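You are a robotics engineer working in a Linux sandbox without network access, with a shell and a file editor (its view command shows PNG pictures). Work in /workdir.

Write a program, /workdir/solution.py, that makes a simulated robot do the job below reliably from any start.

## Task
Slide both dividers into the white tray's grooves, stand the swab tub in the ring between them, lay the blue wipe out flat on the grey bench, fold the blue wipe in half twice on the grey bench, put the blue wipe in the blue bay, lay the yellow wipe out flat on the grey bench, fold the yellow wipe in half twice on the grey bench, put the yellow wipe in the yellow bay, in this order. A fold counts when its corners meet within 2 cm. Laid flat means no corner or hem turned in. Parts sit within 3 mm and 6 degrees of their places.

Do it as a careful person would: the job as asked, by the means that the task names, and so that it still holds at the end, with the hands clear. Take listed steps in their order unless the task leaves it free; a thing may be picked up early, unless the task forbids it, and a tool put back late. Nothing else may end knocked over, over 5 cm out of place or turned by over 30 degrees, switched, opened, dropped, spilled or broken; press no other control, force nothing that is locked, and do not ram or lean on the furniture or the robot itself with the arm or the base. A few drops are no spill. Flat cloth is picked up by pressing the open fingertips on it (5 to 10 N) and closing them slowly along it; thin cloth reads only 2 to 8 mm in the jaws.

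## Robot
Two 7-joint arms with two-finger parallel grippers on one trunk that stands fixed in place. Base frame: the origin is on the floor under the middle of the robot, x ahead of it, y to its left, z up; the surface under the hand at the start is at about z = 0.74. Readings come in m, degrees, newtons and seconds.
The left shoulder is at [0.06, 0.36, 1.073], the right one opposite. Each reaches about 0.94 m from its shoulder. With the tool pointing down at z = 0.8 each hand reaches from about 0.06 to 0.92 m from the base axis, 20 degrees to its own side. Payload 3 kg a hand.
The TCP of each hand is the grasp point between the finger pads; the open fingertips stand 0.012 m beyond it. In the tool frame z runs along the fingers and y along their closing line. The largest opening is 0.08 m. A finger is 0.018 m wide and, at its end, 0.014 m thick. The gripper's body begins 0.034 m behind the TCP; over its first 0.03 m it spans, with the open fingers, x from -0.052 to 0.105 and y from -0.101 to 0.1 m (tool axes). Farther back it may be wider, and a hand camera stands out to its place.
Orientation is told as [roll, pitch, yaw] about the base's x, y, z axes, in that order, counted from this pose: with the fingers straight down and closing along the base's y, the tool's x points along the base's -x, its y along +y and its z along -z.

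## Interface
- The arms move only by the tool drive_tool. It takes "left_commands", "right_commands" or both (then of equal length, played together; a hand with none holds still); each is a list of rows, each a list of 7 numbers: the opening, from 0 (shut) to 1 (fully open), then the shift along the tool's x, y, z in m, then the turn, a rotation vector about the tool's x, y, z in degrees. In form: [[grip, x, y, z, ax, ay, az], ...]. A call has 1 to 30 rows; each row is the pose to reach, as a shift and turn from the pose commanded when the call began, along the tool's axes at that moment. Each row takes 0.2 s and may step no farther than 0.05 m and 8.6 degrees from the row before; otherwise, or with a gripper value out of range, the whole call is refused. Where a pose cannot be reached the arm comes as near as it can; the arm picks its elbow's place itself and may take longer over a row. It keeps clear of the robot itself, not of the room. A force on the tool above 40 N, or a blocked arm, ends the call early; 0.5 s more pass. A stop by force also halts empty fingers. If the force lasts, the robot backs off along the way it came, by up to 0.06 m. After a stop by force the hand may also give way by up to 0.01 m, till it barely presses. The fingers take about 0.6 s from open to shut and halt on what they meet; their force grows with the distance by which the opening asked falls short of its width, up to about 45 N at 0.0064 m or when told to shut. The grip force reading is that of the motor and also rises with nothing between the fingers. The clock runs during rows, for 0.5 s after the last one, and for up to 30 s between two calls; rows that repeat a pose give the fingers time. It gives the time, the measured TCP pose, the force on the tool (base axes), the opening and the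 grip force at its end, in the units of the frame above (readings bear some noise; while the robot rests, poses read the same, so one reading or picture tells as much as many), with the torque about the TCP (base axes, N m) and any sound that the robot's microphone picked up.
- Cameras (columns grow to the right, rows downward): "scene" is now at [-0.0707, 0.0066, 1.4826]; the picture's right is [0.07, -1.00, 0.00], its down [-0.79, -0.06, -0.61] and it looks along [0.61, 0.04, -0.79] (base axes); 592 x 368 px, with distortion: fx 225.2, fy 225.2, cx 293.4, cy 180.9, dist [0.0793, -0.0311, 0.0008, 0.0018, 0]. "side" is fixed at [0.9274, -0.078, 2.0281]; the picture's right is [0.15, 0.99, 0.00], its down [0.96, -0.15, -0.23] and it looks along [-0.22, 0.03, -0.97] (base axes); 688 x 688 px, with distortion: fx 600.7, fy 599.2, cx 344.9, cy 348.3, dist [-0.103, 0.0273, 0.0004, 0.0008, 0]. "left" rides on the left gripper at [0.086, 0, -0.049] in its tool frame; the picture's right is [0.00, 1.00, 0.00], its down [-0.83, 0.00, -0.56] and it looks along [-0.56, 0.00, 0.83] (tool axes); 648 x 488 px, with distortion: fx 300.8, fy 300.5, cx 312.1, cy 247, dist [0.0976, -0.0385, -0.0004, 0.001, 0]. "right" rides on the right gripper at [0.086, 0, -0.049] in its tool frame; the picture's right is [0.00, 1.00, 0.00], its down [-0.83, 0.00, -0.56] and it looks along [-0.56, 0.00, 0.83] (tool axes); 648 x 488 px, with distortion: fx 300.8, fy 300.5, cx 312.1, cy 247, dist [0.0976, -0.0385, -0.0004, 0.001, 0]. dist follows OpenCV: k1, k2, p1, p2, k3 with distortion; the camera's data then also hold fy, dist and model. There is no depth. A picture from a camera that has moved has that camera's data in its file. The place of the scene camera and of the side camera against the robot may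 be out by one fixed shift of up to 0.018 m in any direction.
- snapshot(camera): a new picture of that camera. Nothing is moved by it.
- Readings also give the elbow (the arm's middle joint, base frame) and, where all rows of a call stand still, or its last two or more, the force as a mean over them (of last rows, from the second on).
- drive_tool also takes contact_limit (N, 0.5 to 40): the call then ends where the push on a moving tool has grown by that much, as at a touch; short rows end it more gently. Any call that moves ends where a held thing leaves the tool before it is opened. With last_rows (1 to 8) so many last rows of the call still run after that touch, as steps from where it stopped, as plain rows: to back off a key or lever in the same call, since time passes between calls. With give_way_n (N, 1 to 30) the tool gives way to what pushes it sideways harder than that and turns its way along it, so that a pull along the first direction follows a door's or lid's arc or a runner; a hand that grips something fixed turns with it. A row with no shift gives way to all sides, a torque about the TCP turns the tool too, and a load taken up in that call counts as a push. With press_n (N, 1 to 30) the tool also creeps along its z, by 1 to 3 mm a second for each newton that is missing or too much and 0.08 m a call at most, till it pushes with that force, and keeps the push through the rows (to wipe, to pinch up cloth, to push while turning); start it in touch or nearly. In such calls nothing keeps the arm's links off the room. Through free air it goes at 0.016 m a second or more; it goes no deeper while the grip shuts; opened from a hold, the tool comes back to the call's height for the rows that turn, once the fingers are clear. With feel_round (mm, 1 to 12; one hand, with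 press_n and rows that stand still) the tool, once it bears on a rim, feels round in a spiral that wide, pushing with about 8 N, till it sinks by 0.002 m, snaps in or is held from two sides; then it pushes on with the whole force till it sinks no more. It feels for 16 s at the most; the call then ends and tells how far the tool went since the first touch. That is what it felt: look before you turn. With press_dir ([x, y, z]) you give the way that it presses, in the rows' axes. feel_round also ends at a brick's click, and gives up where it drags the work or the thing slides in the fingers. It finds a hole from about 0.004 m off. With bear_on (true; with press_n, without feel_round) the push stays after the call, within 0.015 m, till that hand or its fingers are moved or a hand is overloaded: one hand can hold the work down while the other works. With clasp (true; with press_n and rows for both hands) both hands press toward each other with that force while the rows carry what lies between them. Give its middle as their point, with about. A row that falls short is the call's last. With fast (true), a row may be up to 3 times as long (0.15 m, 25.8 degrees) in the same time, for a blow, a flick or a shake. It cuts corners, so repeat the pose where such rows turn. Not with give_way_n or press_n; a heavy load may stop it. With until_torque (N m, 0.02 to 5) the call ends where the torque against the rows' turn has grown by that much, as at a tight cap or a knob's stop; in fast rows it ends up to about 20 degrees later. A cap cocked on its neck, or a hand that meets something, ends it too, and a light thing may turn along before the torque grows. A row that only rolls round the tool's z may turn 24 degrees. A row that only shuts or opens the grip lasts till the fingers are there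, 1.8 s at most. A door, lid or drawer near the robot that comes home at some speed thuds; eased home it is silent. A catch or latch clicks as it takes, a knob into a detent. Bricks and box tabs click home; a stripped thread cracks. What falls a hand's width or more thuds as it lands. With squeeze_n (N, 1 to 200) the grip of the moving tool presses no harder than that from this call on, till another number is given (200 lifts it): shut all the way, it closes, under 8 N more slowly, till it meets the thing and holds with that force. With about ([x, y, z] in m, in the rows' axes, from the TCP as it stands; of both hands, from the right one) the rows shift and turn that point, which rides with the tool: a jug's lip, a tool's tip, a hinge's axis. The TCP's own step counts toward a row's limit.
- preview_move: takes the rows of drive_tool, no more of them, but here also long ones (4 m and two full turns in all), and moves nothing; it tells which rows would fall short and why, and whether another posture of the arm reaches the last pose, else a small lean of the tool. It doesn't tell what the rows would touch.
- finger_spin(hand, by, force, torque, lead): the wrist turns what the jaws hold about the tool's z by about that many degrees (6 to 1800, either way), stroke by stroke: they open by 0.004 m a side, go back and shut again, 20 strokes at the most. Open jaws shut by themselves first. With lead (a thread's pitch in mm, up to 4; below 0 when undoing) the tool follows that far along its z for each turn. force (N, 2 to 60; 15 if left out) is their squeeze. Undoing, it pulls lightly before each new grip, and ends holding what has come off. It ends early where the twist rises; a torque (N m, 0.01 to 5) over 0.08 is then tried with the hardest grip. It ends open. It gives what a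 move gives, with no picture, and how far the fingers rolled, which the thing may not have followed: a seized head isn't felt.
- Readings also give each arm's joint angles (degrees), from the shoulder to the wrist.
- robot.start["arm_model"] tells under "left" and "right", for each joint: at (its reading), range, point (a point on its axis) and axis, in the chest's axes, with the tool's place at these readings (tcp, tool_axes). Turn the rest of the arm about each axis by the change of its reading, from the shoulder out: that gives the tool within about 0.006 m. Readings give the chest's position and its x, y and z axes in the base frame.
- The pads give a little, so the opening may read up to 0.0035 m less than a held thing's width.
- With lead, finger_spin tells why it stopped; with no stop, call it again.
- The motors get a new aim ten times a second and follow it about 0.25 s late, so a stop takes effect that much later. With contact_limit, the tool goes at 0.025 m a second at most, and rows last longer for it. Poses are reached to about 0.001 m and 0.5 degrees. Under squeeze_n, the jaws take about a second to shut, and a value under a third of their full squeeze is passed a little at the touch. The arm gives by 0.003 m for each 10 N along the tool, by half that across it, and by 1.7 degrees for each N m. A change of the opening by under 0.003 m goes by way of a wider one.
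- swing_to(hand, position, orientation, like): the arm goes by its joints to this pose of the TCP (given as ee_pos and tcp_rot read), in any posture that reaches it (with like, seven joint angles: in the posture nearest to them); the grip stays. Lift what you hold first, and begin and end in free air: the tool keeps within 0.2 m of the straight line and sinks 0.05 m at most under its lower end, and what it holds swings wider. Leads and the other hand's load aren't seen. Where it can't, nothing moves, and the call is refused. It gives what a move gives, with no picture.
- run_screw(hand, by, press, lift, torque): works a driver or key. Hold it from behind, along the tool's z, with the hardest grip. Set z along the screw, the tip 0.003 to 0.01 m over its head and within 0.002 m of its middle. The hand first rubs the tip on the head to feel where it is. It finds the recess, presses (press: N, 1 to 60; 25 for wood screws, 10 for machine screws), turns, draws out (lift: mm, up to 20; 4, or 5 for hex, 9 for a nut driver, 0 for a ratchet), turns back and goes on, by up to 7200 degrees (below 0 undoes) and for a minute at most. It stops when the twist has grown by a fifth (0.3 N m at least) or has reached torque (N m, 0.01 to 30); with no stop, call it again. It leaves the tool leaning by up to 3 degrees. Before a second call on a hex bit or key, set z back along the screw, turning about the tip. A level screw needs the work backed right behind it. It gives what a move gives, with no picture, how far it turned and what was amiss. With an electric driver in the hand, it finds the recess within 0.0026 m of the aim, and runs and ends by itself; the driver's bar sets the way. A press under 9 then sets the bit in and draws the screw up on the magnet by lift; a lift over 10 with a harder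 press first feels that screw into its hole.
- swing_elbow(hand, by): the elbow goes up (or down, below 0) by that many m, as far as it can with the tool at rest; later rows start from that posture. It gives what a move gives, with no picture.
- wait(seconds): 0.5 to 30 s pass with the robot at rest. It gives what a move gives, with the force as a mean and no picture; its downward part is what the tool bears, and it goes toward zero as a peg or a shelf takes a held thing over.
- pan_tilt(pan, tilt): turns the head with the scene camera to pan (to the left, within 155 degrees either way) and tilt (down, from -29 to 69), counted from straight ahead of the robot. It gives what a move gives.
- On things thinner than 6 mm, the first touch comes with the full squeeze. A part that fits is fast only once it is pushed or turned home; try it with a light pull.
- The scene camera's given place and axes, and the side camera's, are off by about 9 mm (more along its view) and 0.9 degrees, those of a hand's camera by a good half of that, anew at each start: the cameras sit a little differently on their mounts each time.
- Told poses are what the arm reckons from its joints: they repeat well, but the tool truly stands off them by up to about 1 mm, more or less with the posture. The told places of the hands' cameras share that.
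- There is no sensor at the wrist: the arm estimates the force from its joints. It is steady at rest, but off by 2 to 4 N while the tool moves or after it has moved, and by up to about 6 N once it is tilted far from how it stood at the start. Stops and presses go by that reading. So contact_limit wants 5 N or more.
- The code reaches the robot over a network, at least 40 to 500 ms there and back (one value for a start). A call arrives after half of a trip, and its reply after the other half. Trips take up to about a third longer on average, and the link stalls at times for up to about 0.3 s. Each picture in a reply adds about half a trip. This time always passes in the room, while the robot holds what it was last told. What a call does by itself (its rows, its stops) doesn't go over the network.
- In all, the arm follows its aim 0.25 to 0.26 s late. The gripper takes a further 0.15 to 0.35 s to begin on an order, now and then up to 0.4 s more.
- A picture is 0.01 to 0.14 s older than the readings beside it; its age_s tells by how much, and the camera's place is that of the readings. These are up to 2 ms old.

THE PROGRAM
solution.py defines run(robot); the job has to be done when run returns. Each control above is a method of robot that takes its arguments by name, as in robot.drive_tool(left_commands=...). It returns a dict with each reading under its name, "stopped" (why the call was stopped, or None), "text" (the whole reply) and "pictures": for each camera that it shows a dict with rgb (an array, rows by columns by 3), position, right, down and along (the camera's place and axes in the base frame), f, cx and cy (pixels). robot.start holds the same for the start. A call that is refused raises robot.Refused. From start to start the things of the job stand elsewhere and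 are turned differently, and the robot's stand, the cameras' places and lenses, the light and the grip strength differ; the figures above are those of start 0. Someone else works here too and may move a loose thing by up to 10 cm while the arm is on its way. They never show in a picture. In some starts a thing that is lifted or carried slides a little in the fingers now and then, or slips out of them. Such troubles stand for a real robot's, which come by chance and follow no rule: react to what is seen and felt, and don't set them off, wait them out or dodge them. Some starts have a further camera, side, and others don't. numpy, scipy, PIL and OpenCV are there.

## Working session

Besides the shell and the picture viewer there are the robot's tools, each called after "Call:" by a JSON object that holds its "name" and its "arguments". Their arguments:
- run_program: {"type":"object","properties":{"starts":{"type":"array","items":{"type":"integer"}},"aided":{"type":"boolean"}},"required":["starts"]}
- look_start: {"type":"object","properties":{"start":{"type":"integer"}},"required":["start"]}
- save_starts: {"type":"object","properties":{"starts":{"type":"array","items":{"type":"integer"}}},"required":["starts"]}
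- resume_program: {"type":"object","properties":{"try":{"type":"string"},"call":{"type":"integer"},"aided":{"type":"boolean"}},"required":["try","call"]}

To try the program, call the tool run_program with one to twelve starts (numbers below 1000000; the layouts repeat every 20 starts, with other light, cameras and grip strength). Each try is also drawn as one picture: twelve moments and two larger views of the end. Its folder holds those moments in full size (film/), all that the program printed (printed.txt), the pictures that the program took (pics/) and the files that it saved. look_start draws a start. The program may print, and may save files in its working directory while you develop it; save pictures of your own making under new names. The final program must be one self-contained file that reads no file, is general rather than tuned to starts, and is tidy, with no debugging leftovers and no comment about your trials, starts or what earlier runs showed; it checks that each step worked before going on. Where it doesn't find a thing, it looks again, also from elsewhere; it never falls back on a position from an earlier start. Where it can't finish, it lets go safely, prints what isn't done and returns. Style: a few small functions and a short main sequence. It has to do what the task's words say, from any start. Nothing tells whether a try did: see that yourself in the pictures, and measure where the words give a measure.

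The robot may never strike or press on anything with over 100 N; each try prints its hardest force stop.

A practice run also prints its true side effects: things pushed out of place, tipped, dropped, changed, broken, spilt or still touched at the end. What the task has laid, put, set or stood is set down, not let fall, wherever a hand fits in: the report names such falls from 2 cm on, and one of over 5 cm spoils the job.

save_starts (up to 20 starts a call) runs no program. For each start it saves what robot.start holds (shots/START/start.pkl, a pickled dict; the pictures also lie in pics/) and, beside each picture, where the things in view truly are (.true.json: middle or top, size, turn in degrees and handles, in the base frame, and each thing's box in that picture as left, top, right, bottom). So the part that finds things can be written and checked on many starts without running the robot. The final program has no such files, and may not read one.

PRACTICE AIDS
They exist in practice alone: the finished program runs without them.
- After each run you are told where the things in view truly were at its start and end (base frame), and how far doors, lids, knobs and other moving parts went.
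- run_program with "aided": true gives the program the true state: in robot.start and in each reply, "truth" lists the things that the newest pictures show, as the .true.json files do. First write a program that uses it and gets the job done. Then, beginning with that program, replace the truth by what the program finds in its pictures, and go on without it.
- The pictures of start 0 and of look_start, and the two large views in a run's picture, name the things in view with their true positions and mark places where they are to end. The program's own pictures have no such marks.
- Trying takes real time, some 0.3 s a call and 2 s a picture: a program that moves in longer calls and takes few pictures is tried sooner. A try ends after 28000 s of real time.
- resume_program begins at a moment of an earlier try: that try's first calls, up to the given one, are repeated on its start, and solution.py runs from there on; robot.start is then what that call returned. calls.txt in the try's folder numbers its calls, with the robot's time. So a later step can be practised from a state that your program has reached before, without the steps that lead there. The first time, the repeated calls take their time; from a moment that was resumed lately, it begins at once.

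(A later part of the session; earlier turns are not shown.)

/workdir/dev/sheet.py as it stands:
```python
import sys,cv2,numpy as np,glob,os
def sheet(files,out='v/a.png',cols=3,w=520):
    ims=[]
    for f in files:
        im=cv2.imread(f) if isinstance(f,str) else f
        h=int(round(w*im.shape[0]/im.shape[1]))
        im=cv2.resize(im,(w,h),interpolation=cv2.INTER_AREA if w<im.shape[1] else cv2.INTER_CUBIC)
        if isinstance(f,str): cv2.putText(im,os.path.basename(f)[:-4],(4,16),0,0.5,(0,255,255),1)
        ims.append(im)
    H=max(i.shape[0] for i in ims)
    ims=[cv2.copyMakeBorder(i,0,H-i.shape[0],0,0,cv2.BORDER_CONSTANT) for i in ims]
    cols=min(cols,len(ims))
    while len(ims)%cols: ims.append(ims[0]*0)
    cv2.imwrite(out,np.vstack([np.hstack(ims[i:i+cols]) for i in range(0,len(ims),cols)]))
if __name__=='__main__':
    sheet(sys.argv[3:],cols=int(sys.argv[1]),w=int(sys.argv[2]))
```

View /workdir/v/a.png

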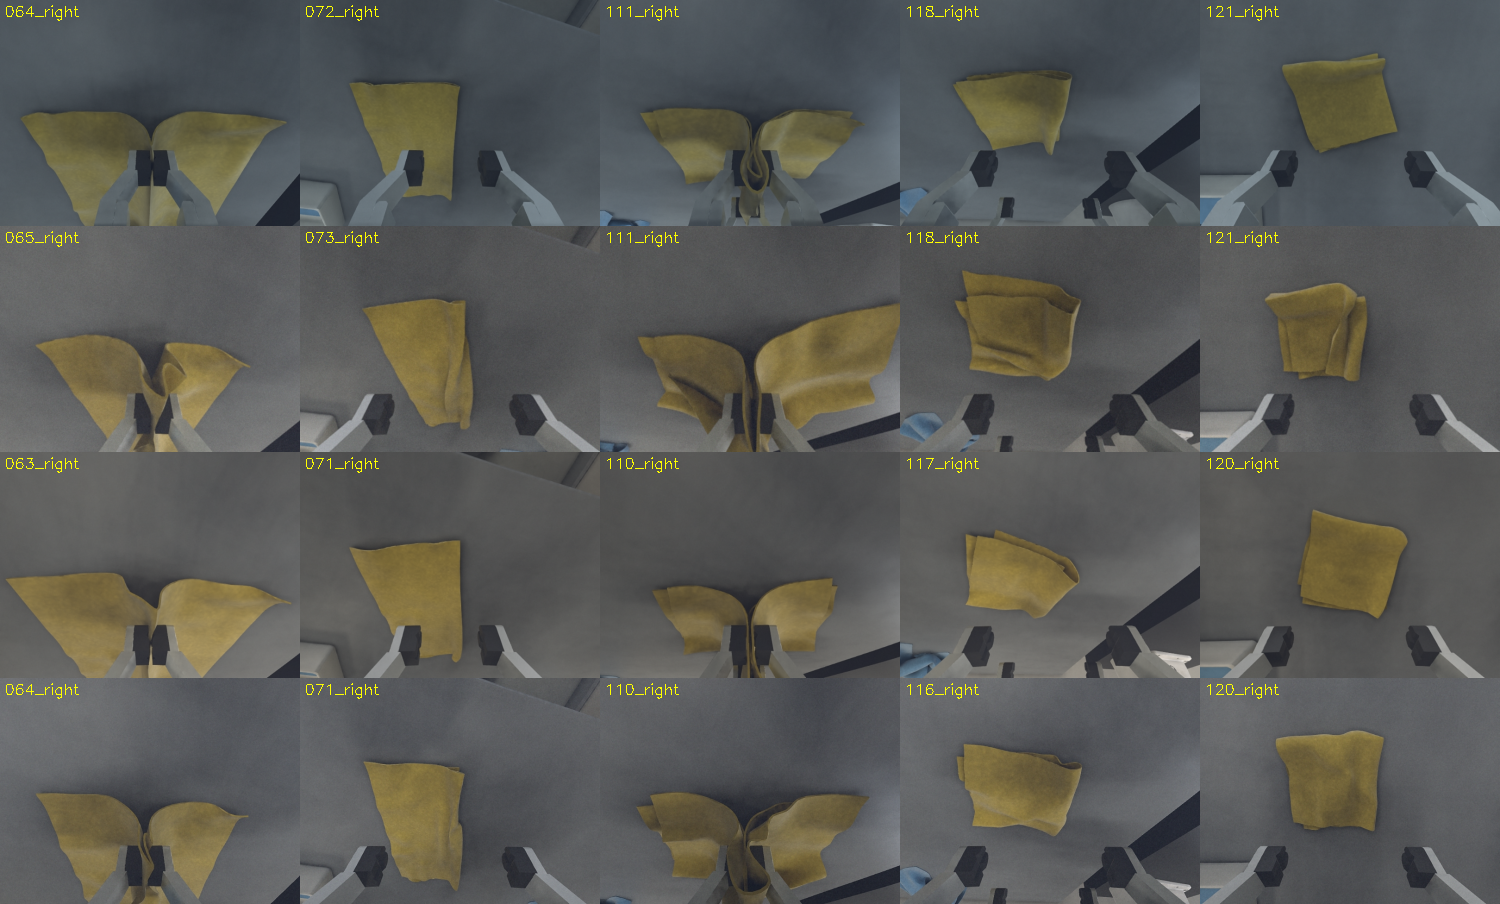

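```bash
cd /workdir && cat src/a_core.py && cat mk.sh sh.sh
```

```text
"""Stocks a cleaning-kit tray: two dividers, a swab tub and two folded wipes."""
from itertools import combinations, product

import cv2
import numpy as np
from scipy.optimize import least_squares
from scipy.spatial import ConvexHull
from scipy.spatial.transform import Rotation

HANDS = ("left", "right")
SIDE = {"left": 1, "right": -1}
UP = np.array([0.0, 0.0, 1.0])
BENCH = 0.74            # height of the bench top
FINGERTIP = 0.012       # fingertips beyond the TCP
OPEN = 0.08             # largest opening of a hand


class Failed(Exception):
    """A step that could not be done."""


# ---------------------------------------------------------------- geometry

def unit(v):
    return np.asarray(v, float) / (np.linalg.norm(v, axis=-1, keepdims=True) + 1e-12)


def gap(a, b):
    return np.linalg.norm(np.asarray(a)[..., :2] - np.asarray(b)[..., :2], axis=-1)


def heading(v):
    return np.degrees(np.arctan2(v[1], v[0]))


def wrap(angle, period=360):
    return (angle + period / 2) % period - period / 2


def at_height(p, z):
    return np.array([p[0], p[1], z], float)


def frame(position, yaw=0.0, pitch=0.0, roll=0.0):
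    pose = np.eye(4)
    pose[:3, :3] = Rotation.from_euler("xyz", [roll, pitch, yaw], degrees=True).as_matrix()
    pose[:3, 3] = position
    return pose


FINGERS_DOWN = np.diag([-1.0, 1.0, -1.0, 1.0])


def tool(position, yaw=0.0, pitch=0.0, roll=0.0):
    """A pose of the TCP; with no angles its fingers point down and close along y."""
    return frame(position, yaw, pitch, roll) @ FINGERS_DOWN


def shifted(pose, by):
    return frame(by) @ pose


def nudged(pose, by):
    """The pose shifted and turned (rotation vector) in its own axes."""
    change = frame(by[:3])
    change[:3, :3] = Rotation.from_rotvec(by[3:]).as_matrix()
    return pose @ change


def placed(pose, points):
    return np.asarray(points, float) @ pose[:3, :3].T + pose[:3, 3]


def box(xs, ys, zs):
    return np.array(list(product(xs, ys, zs)), float)


def disc(radius, z=0.0, count=32):
    turn = np.linspace(0, 2 * np.pi, count, endpoint=False)
    return np.c_[radius * np.cos(turn), radius * np.sin(turn), np.full(count, z)]


# ---------------------------------------------------------------- pictures

CONTRAST = {"blue": (-1, 0, 1), "yellow": (0.5, 0.5, -1), "red": (1, -1, 0), "green": (-0.5, 1, -0.5)}


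class View:
    """A picture with its camera; fix is the error of the camera's told pose."""

    def __init__(self, picture, fix):
        self.lens = np.array([[picture["f"], 0, picture["cx"]],
                              [0, picture.get("fy", picture["f"]), picture["cy"]], [0, 0, 1.0]])
        self.dist = np.asarray(picture.get("dist", np.zeros(5)), float)
        self.told = frame(picture["position"])
        axes = np.array([picture["right"], picture["down"], picture["along"]], float).T
        self.told[:3, :3] = Rotation.from_matrix(axes).as_matrix()
        self.pose = nudged(self.told, fix)
        rgb = np.asarray(picture["rgb"], np.float32) + 8
        ratios = (rgb / rgb[..., 1:2])[::4, ::4].reshape(-1, 3)
        greys = ratios[np.ptp(ratios, axis=1) < 0.25]
        self.rgb = rgb / np.median(greys if len(greys) else ratios, axis=0)

    def rays(self, pixels):
        flat = cv2.undistortPointsIter(np.asarray(pixels, float).reshape(-1, 1, 2), self.lens,
                                       self.dist, None, None, (3, 30, 1e-6))[:, 0]
        return np.c_[flat, np.ones(len(flat))]

    def on_plane(self, pixels, z):
        eye, ways = self.pose[:3, 3], self.rays(pixels) @ self.pose[:3, :3].T
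        return eye + ways * ((z - eye[2]) / np.minimum(ways[:, 2:], -0.05))

    def pixels(self, points):
        seen = placed(np.linalg.inv(self.pose), points)
        x, y = np.moveaxis(seen[..., :2] / np.maximum(seen[..., 2:], 1e-3), -1, 0)
        k1, k2, p1, p2, k3 = self.dist
        r = np.minimum(x * x + y * y, 2.5)
        bend = 1 + r * (k1 + r * (k2 + r * k3))
        bent = np.stack([x * bend + 2 * p1 * x * y + p2 * (r + 2 * x * x),
                         y * bend + 2 * p2 * x * y + p1 * (r + 2 * y * y)], -1)
        return bent * np.diag(self.lens)[:2] + self.lens[:2, 2]

    def mask(self, colour):
        light = np.log(cv2.GaussianBlur(self.rgb, (0, 0), 0.8))
        red, blue = light[..., 0] - light[..., 1], light[..., 2] - light[..., 1]
        return {"blue": (blue - red > 0.18) & (blue > 0.02) & (red < -0.04),
                "yellow": (blue < -0.2) & (red > -0.04) & (red < -blue),
                "red": red - np.abs(blue) > 0.22,
                "green": (red < -0.22) & (blue < -0.1)}[colour]

    def blobs(self, colour, least=12):
        """The connected patches of a colour as masks, the largest first."""
        _, labels, stats, _ = cv2.connectedComponentsWithStats(self.mask(colour).astype(np.uint8))
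        order = 1 + np.argsort(-stats[1:, cv2.CC_STAT_AREA])
        return [labels == k for k in order[:12] if stats[k, cv2.CC_STAT_AREA] >= least]

    def middle(self, blob, z):
        return self.on_plane(np.argwhere(blob).mean(0)[::-1], z)[0]

    def area(self, blob, z):
        return cv2.contourArea(np.float32(self.on_plane(outline(blob), z)[:, :2]))

    def edge(self, blob, colour):
        """Rays through the outline of a patch, to a fraction of a pixel."""
        rim = outline(blob)
        along = unit(np.roll(rim, -3, 0) - np.roll(rim, 3, 0))
        outward = np.c_[-along[:, 1], along[:, 0]]
        probes = (rim[:, None] + np.linspace(-3, 3, 25)[:, None] * outward[:, None]).astype(np.float32)
        profile = cv2.remap(self.rgb @ np.float32(CONTRAST[colour]), probes, None, cv2.INTER_LINEAR)
        profile -= profile[:, -3:].mean(1, keepdims=True)
        step = np.maximum(profile[:, :3].mean(1), 1e-3)
        offset = np.clip(profile / step[:, None], 0, 1).sum(1) / 4 - 3.125
        keep = (rim > 4).all(1) & (rim < np.array(blob.shape[::-1]) - 5).all(1) & (step > np.median(step) / 2)
        return self.rays(rim + offset[:, None] * outward)[keep][::2]


def outline(mask):
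    contours = cv2.findContours(mask.astype(np.uint8), cv2.RETR_EXTERNAL, cv2.CHAIN_APPROX_NONE)[0]
    return max(contours, key=cv2.contourArea)[:, 0].astype(float)


def misfit(camera, rays, solids):
    """By how many pixels each ray passes outside the silhouette of convex solids."""
    gaps = []
    for solid in solids:
        seen = placed(np.linalg.inv(camera), solid)
        sides = ConvexHull(seen[:, :2] / np.maximum(seen[:, 2:], 0.01), qhull_options="QJ").equations
        gaps.append((rays @ sides.T).max(1))
    return 300 * np.min(gaps, axis=0)


def solve(residuals, spread):
    """Robust fit of parameters expected within spread of zero; gives them and the share that fits."""
    spread = np.asarray(spread, float)
    x = np.ones(len(spread))
    for scale in (8.0, 2.0, 0.7):
        x = least_squares(lambda x: np.r_[residuals((x - 1) * spread), x - 1], x, loss="cauchy",
                          f_scale=scale, diff_step=1e-4, max_nfev=15, ftol=1e-4).x
    return (x - 1) * spread, np.mean(np.abs(residuals((x - 1) * spread)) < 1.5)


# ---------------------------------------------------------------- the robot

class Rig:
    """The robot, moved by poses in the base frame."""

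    def __init__(self, robot):
        self.robot = robot
        self.state = robot.start
        self.fix = {camera: np.zeros(6) for camera in HANDS + ("scene",)}
        self.opening = {hand: min(self.width(hand), OPEN) for hand in HANDS}

    def pose(self, hand):
        roll, pitch, yaw = self.state[hand + "_tcp_rot"]
        return tool(self.state[hand + "_ee_pos"], yaw, pitch, roll)

    def place(self, hand):
        return self.pose(hand)[:3, 3]

    def width(self, hand):
        return self.state[hand + "_gripper_width"]

    def look(self, camera):
        return View(self.robot.snapshot(camera=camera)["pictures"][camera], self.fix[camera])

    def follow(self, paths, step=0.04, **options):
        """Leads each hand through its poses, all in step; gives why it stopped early, if it did."""
        marks = {hand: np.array([coordinates(hand, pose) for pose in [self.pose(hand), *path]])
                 for hand, path in paths.items()}
        legs = np.abs(np.diff(list(marks.values()), axis=1))
        counts = np.maximum(np.linalg.norm(legs[..., :3], axis=2) / step, legs[..., 3:].sum(2) / 8.4)
        ends = np.r_[0, np.cumsum(np.maximum(1, np.ceil(counts.max(0))))]
        rows = {hand: [tool(c[:3], *c[3:]) for c in
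                       np.transpose([np.interp(np.arange(ends[-1] + 1), ends, m) for m in marks[hand].T])]
                for hand in paths}
        for first in range(0, int(ends[-1]), 30):
            commands = {hand + "_commands": [row(self.opening[hand], poses[first], pose)
                                             for pose in poses[first + 1:first + 31]]
                        for hand, poses in rows.items()}
            self.state = self.robot.drive_tool(**commands, **options)
            if self.state["stopped"]:
                break
        return self.state["stopped"]

    def move(self, hand, *poses, **options):
        return self.follow({hand: poses}, **options)

    def grip(self, hands, opening, rows=1, **options):
        """Brings the fingers of the hands to an opening, over so many rows."""
        commands = {}
        for hand in hands:
            widths = np.linspace(self.opening[hand], opening, rows + 1)[1:]
            commands[hand + "_commands"] = [row(w, np.eye(4), np.eye(4)) for w in [*widths, opening]]
            self.opening[hand] = opening
        self.state = self.robot.drive_tool(**commands, **options)

    def travel(self, hand, pose, clear=0.15):
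        """Goes to a pose by way of a height that is clear of the things on the bench."""
        ends = [self.pose(hand), pose]
        over = [shifted(end, UP * max(0.0, BENCH + clear - end[2, 3])) for end in ends]
        stopped = self.move(hand, *over, pose)
        return not stopped and np.linalg.norm(self.place(hand) - pose[:3, 3]) < 0.006


def coordinates(hand, pose):
    """Position, yaw, pitch and roll of a tool pose, the yaw within the wrist's range."""
    roll, pitch, yaw = Rotation.from_matrix((pose @ FINGERS_DOWN)[:3, :3]).as_euler("xyz", degrees=True)
    middle = -55 * SIDE[hand]
    return np.r_[pose[:3, 3], middle + wrap(yaw - middle), pitch, roll]


def row(opening, start, pose):
    change = np.linalg.inv(start) @ pose
    turn = Rotation.from_matrix(change[:3, :3]).as_rotvec(degrees=True)
    return np.r_[np.clip(opening / OPEN, 0, 1), change[:3, 3], turn].tolist()


def viewpoint(target, distance, yaw, pitch):
    """The tool pose whose camera looks at the target from that far."""
    pose = tool(target, yaw, pitch)
    return pose @ frame(-np.array([0.086, 0, -0.049]) - distance * np.array([-0.563, 0, 0.826]))


def stretch(hand, pose):
    """Distance from the shoulder to the wrist; the arm is straight at 0.72."""
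    axis = pose[:3, 2]
    arm = pose[:3, 3] - 0.207 * axis - [0.06, 0.36 * SIDE[hand], 1.073]
    return np.linalg.norm(arm - 0.088 * unit(arm - (arm @ axis) * axis))


def reaching(hand, position, yaw, rise=0.1):
    """The most upright tool pose at a position from which the hand can still rise."""
    for lean in range(0, 55, 5):
        pose = tool(position, yaw, -lean)
        if max(stretch(hand, pose), stretch(hand, shifted(pose, rise * UP))) < 0.69 + lean / 2000:
            break
    return pose
#!/bin/bash
cd /workdir; cat src/[a-y]_*.py dev/harness.py $(for f in "$@"; do echo dev/$f; done) > solution.py; python3 -m py_compile solution.py; date
#!/bin/bash
# sheet of the newest run(s): sh.sh cols width [glob]
cd /workdir; g=${3:-$(ls -d runs/* | tail -1)}
python3 dev/sheet.py $1 $2 $(ls $g/pics/*.png | grep -v "side\|/000_")
grep -h '!!' $g/log.txt | sed 's/^\(\[[0-9]*\]\)[^!]*/\1/' | cut -c1-170 | head -${4:-8}
```

```bash
cd /workdir && cat src/b_parts.py && cat dev/harness.py
```

```text
# ---------------------------------------------------------------- the tray and its parts

FLOOR = BENCH + 0.004                       # top of the tray's floor
BAY = {"blue": 0.111, "yellow": -0.111}     # middles of the bays, along the tray
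GROOVES = (-0.029, 0.029)
LABEL = (box((-0.0527, 0.0527), (-0.0527, 0.0527), (0,))[:, None] + disc(0.007, count=16)).reshape(-1, 3)
DIVIDER = [np.r_[box((-0.0015, 0.0015), (-0.0848, 0.0848), (0.004, 0.039)),
                 box((-0.0015, 0.0015), (-0.081, 0.081), (0.0,))],
           box((-0.006, 0.006), (-0.022, 0.022), (0.039, 0.057))]
LID = [np.r_[disc(0.021, 0.074), disc(0.021, 0.09)]]
ON_BENCH = np.array([0.02, 0.02, 1e-5, 1e-5, 1e-5, 0.3])    # how a standing thing may differ from a guess


def over_bench(point):
    return 0.2 < point[0] < 1.03 and abs(point[1]) < 0.7


def spot(view, colour, z, least=12):
    """The patches of a colour over the bench, each with its middle."""
    found = [(view.middle(blob, z), blob) for blob in view.blobs(colour, least)]
    return [(middle, blob) for middle, blob in found if over_bench(middle)]


def guess_tray(view):
    """The tray's rough pose: a blue and a yellow label with white floor between them."""
    best, brightest = None, 1.15 * np.median(view.rgb)
    labels = [[middle for middle, blob in spot(view, colour, FLOOR, 40) if 0.007 < view.area(blob, FLOOR) < 0.018]
              for colour in BAY]
    for blue, yellow in product(*labels):
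        pose = frame((blue + yellow) / 2, heading(blue - yellow) - 90)
        floor = view.pixels(placed(pose, box((-0.05, -0.04, 0.04, 0.05), (-0.01, 0, 0.01), (0,))))
        light = np.median(cv2.remap(view.rgb, np.float32([floor]), None, cv2.INTER_LINEAR).min(2))
        if abs(gap(blue, yellow) - 2 * BAY["blue"]) < 0.035 and light > brightest:
            best, brightest = pose, light
    return best


def label_edges(view, tray):
    edges = []
    for colour, y in BAY.items():
        near = [blob for middle, blob in spot(view, colour, FLOOR, 400)
                if gap(middle, placed(tray, [0, y, 0])) < 0.065]
        if near:
            edges.append((view, view.edge(near[0], colour), LABEL + [0, y, 0]))
    return edges


def calibrate(rig, hand, tray, poses, doubt):
    """Fits the hand camera's mounting error and the tray's pose to the labels seen from the poses."""
    edges = []
    for pose in poses:
        rig.travel(hand, pose)
        edges += label_edges(rig.look(hand), tray)
    if len(edges) <= len(poses):
        return None

    def residuals(x):
        return np.concatenate([misfit(nudged(view.told, x[:6]), rays, [placed(nudged(tray, x[6:]), label)])
                               for view, rays, label in edges])

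    x, share = solve(residuals, [0.003] * 3 + [0.004] * 3 + [doubt, doubt, 1e-4, 1e-6, 1e-6, 5 * doubt])
    print("calib", hand, np.round(x, 4), share)  # DEV
    if share < 0.7:
        return None
    rig.fix[hand] = x[:6]
    return nudged(tray, x[6:])


def find_tray(rig):
    """Finds the tray and calibrates the right hand's camera on it."""
    for lookout in (None, (0.6, -0.3, BENCH), (0.6, -0.1, BENCH)):
        if lookout:
            rig.travel("right", viewpoint(lookout, 0.45, 0, 15))
        tray = guess_tray(rig.look("right" if lookout else "scene"))
        if tray is not None:
            poses = [viewpoint(tray[:3, 3], *how) for how in ((0.3, -65, 10), (0.25, 0, 0), (0.3, 65, 10), (0.33, 0, 22))]
            tray = calibrate(rig, "right", tray, poses, 0.02)
        if tray is not None:
            return tray
    raise Failed("the tray was not found")


def fit_things(view, colour, blobs, model, guesses, spread):
    """Refines the poses of like things by the outlines of their patches; gives them and the share that fits."""
    rays = np.concatenate([view.edge(blob, colour) for blob in blobs] + [np.empty((0, 3))])
    if len(rays) < 20:
        return guesses, 0.0

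    def poses(x):
        return [nudged(guess, part) for guess, part in zip(guesses, x.reshape(-1, 6))]

    x, share = solve(lambda x: misfit(view.pose, rays, [placed(p, solid) for p in poses(x) for solid in model]),
                     np.tile(spread, len(guesses)))
    print("fit", colour, [np.round(coordinates("right", p @ FINGERS_DOWN), 4).tolist() for p in poses(x)], round(share, 2))  # DEV
    return poses(x), share


def in_tray(tray, point):
    return (np.abs(placed(np.linalg.inv(tray), point)[:2]) < (0.09, 0.195)).all()


def dividers_in_rest(view, tray, count):
    """Poses of the dividers that stand in the rest, the nearest first."""
    blobs = [blob for middle, blob in spot(view, "red", BENCH + 0.03, 150) if not in_tray(tray, middle)]
    if not blobs:
        return []
    points = view.on_plane(np.argwhere(np.any(blobs, 0))[::5, ::-1], BENCH + 0.03)
    yaw = wrap(heading(np.linalg.eigh(np.cov(points[:, :2].T))[1][:, 0]), 180)
    rest = frame(at_height(points.mean(0), BENCH + 0.006), yaw)
    guesses = [rest @ frame([0.044 * (k - (count - 1) / 2), 0, 0]) for k in range(count)]
    poses, share = fit_things(view, "red", blobs, DIVIDER, guesses, ON_BENCH)
    return poses if share > 0.6 else []


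def take_divider(rig, tray, count):
    rig.opening["right"] = OPEN
    rig.travel("right", viewpoint(placed(tray, [0.17, 0, 0]), 0.36, 0, 0))
    poses = dividers_in_rest(rig.look("right"), tray, count)
    for _ in range(4):
        if not poses:
            return None
        divider = poses[0]
        grasp = reaching("right", placed(divider, [0, 0, 0.055]), heading(divider[:3, 0]))
        hover = grasp @ frame([0, 0, -0.06])
        if gap(hover[:3, 3], rig.place("right")) < 0.008:
            break
        rig.travel("right", hover, 0.11)
        poses = dividers_in_rest(rig.look("right"), tray, count)
    rig.opening["right"] = 0.062
    rig.move("right", hover, grasp, step=0.02)
    rig.grip(["right"], 0.0)
    held = np.linalg.inv(rig.pose("right")) @ divider
    if not 0.038 < rig.width("right") < 0.047:
        return None
    rig.move("right", shifted(rig.pose("right"), 0.03 * UP), step=0.01)
    rig.move("right", shifted(rig.pose("right"), 0.07 * UP))
    return held


def held_divider(rig, held):
    view = rig.look("right")
    guess = rig.pose("right") @ held
    (pose,), share = fit_things(view, "red", view.blobs("red", 1000)[:1], DIVIDER, [guess], [0.002] * 3 + [0.03, 0.002, 0.03])
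    return np.linalg.inv(rig.pose("right")) @ pose


def insert_divider(rig, tray, groove, count):
    held = take_divider(rig, tray, count)
    if held is None:
        raise Failed("no divider")
    seat = tray @ frame([0, groove, 0], -90)
    rig.travel("right", shifted(seat, 0.075 * UP) @ np.linalg.inv(held), 0.16)
    new = held_divider(rig, held)
    print("in hand change", np.round(coordinates("right", np.linalg.inv(held) @ new @ FINGERS_DOWN), 4))  # DEV
    goal = seat @ np.linalg.inv(held)
    rig.move("right", shifted(goal, 0.046 * UP), step=0.02)
    rig.look("right")
    rig.move("right", shifted(goal, 0.044 * UP), shifted(goal, -0.003 * UP), contact_limit=10)
    print("depth short", rig.place("right") - goal[:3, 3])  # DEV
    rig.grip(["right"], 0.06)
    rig.move("right", shifted(rig.pose("right"), 0.1 * UP))


def standing_tub(view):
    lids = spot(view, "green", BENCH + 0.085, 100)
    if not lids:
        return None
    middle, blob = lids[0]
    (pose,), share = fit_things(view, "green", [blob], LID, [frame(at_height(middle, BENCH))], ON_BENCH * [1, 1, 1, 1, 1, 1e-4])
    return pose if share > 0.3 else None


def stand_tub(rig, tray):
    rig.opening["right"] = OPEN
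    lids = spot(rig.look("scene"), "green", BENCH + 0.08, 4)
    rig.travel("right", viewpoint(lids[0][0] if lids else (0.8, -0.05, BENCH), 0.3, 20, -10), 0.18)
    tub = standing_tub(rig.look("right"))
    for _ in range(4):
        if tub is None:
            raise Failed("no tub")
        grasp = reaching("right", placed(tub, [0, 0, 0.081]), heading(tub[:2, 3] - [0.06, -0.36]))
        hover = grasp @ frame([0, 0, -0.06])
        if gap(hover[:3, 3], rig.place("right")) < 0.008:
            break
        rig.travel("right", hover, 0.13)
        tub = standing_tub(rig.look("right"))
    rig.move("right", hover, grasp, step=0.02)
    rig.grip(["right"], 0.0)
    held = np.linalg.inv(rig.pose("right")) @ tub
    rig.look("right")
    goal = frame(tray[:3, 3], -60) @ np.linalg.inv(held)
    rig.travel("right", shifted(goal, 0.075 * UP), 0.165)
    rig.look("right")
    rig.move("right", shifted(goal, 0.02 * UP), step=0.02)
    rig.look("right")
    rig.move("right", shifted(goal, 0.018 * UP), shifted(goal, -0.003 * UP), contact_limit=7)
    print("depth short", rig.place("right") - goal[:3, 3])  # DEV
    rig.grip(["right"], 0.06)
    rig.move("right", shifted(rig.pose("right"), 0.1 * UP))


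# ================= development harness =================
import builtins, time, pickle, traceback
_log = None
def print(*a, **k):
    global _log
    if _log is None:
        _log = open("log.txt", "w")
    builtins.print(*a, **k, file=_log); _log.flush()
np.set_printoptions(precision=4, suppress=True, linewidth=200)
VIEWS = []
class Spy:
    def __init__(self, robot):
        self._r = robot; self.start = robot.start; self.Refused = robot.Refused; self.n = 0; self.truth = robot.start.get("truth"); self.last = robot.start
        self.elbow = [0, 0]
    def __getattr__(self, name):
        f = getattr(self._r, name)
        def call(**kw):
            r = f(**kw); self.n += 1
            if r.get("truth") is not None and name == "snapshot": self.truth = r["truth"]
            if name == "snapshot":
                p = dict(r["pictures"][kw["camera"]]); p.pop("rgb")
                VIEWS.append(dict(n=self.n, cam=kw["camera"], pic=p, truth=r.get("truth"), fix=RIG.fix.get(kw["camera"]) if RIG else None, state={k: v for k, v in self.last.items() if k[:5] in ("left_", "right")}))
                print(f"[{self.n}] snap {kw['camera']} #{len(VIEWS)-1}")
            elif "clock" in r and "left_ee_pos" in r:
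                self.last = r
                self.elbow = [max(self.elbow[0], r["left_elbow"][1]), min(self.elbow[1], r["right_elbow"][1])]
                hs = [h for h in HANDS if h + "_commands" in kw or kw.get("hand") == h]
                o = {k: v for k, v in kw.items() if "commands" not in k}
                extra = [l for l in r["text"].split("\n") if not l.startswith(("left_", "right_", "clock", "chest", "head", "left joints", "right joints", "stops so far", "hardest press"))]
                print(f"[{self.n}] t{r['clock']} {name if name != 'drive_tool' else ''}{o or ''}", *[f"{h[0]}:{r[h+'_ee_pos']}{r[h+'_tcp_rot']} F{r[h+'_force']} w{r[h+'_gripper_width']} ey{r[h+'_elbow'][1]:.2f} j{[int(j) for j in r[h+'_joint angles']]}".replace(", ", ",") for h in hs], *[" !! " + e[:150] for e in extra])
            else:
                print(f"[{self.n}] {name}", r["text"][:300])
            return r
        return call
RIG = None
def true(name, rig=None):
    if RIG.robot.truth is None: return []
    RIG.robot.snapshot(camera="side")
    return [t for t in RIG.robot.truth if t["name"] == name]
def note(*a):
    print(*a); builtins.print(*a)
def run(robot):
    global RIG
    t = time.time()
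    spy = Spy(robot)
    RIG = Rig(spy)
    try:
        experiment(RIG)
    except Exception:
        note(traceback.format_exc()[-600:])
    pickle.dump(VIEWS, open("views.pkl", "wb"))
    note("real", round(time.time() - t), "elbows", spy.elbow)

LAYOUTS = np.array([[0.5614, 0.2642, 0.9982], [0.5837, 0.2151, 0.989], [0.4935, 0.2104, 1.0358], [0.5667, 0.2768, 1.0218], [0.5899, 0.2548, 1.057], [0.4728, 0.2177, 1.0291], [0.6048, 0.2848, 1.0611], [0.5467, 0.231, 1.0385], [0.6288, 0.2162, 1.0805], [0.6068, 0.3269, 1.0164], [0.5048, 0.2366, 1.064], [0.5453, 0.2087, 1.0472], [0.5826, 0.2271, 1.0307], [0.6056, 0.2264, 1.017], [0.4628, 0.2471, 1.0186], [0.4563, 0.256, 1.0283], [0.515, 0.2658, 1.0849], [0.5355, 0.2281, 0.9809], [0.5842, 0.266, 1.003], [0.5577, 0.2604, 1.0648]])
def layout(rig):
    return int(np.argmin(np.linalg.norm(LAYOUTS - rig.robot.start["left_ee_pos"], axis=1)))
def corners_of(colour, tag=""):
    t = true(colour + " wipe")
    if not t: return None, None
    t = t[0]
    C = np.array(t["own_corners"])
    note(tag, "d01,12,23,30,02,13", [int(round(1000 * np.linalg.norm(C[i] - C[j]))) for i, j in ((0, 1), (1, 2), (2, 3), (3, 0), (0, 2), (1, 3))], t["lies_open"], t["top_z"])
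    print(t)
    return C, np.array(t["centre"])
```

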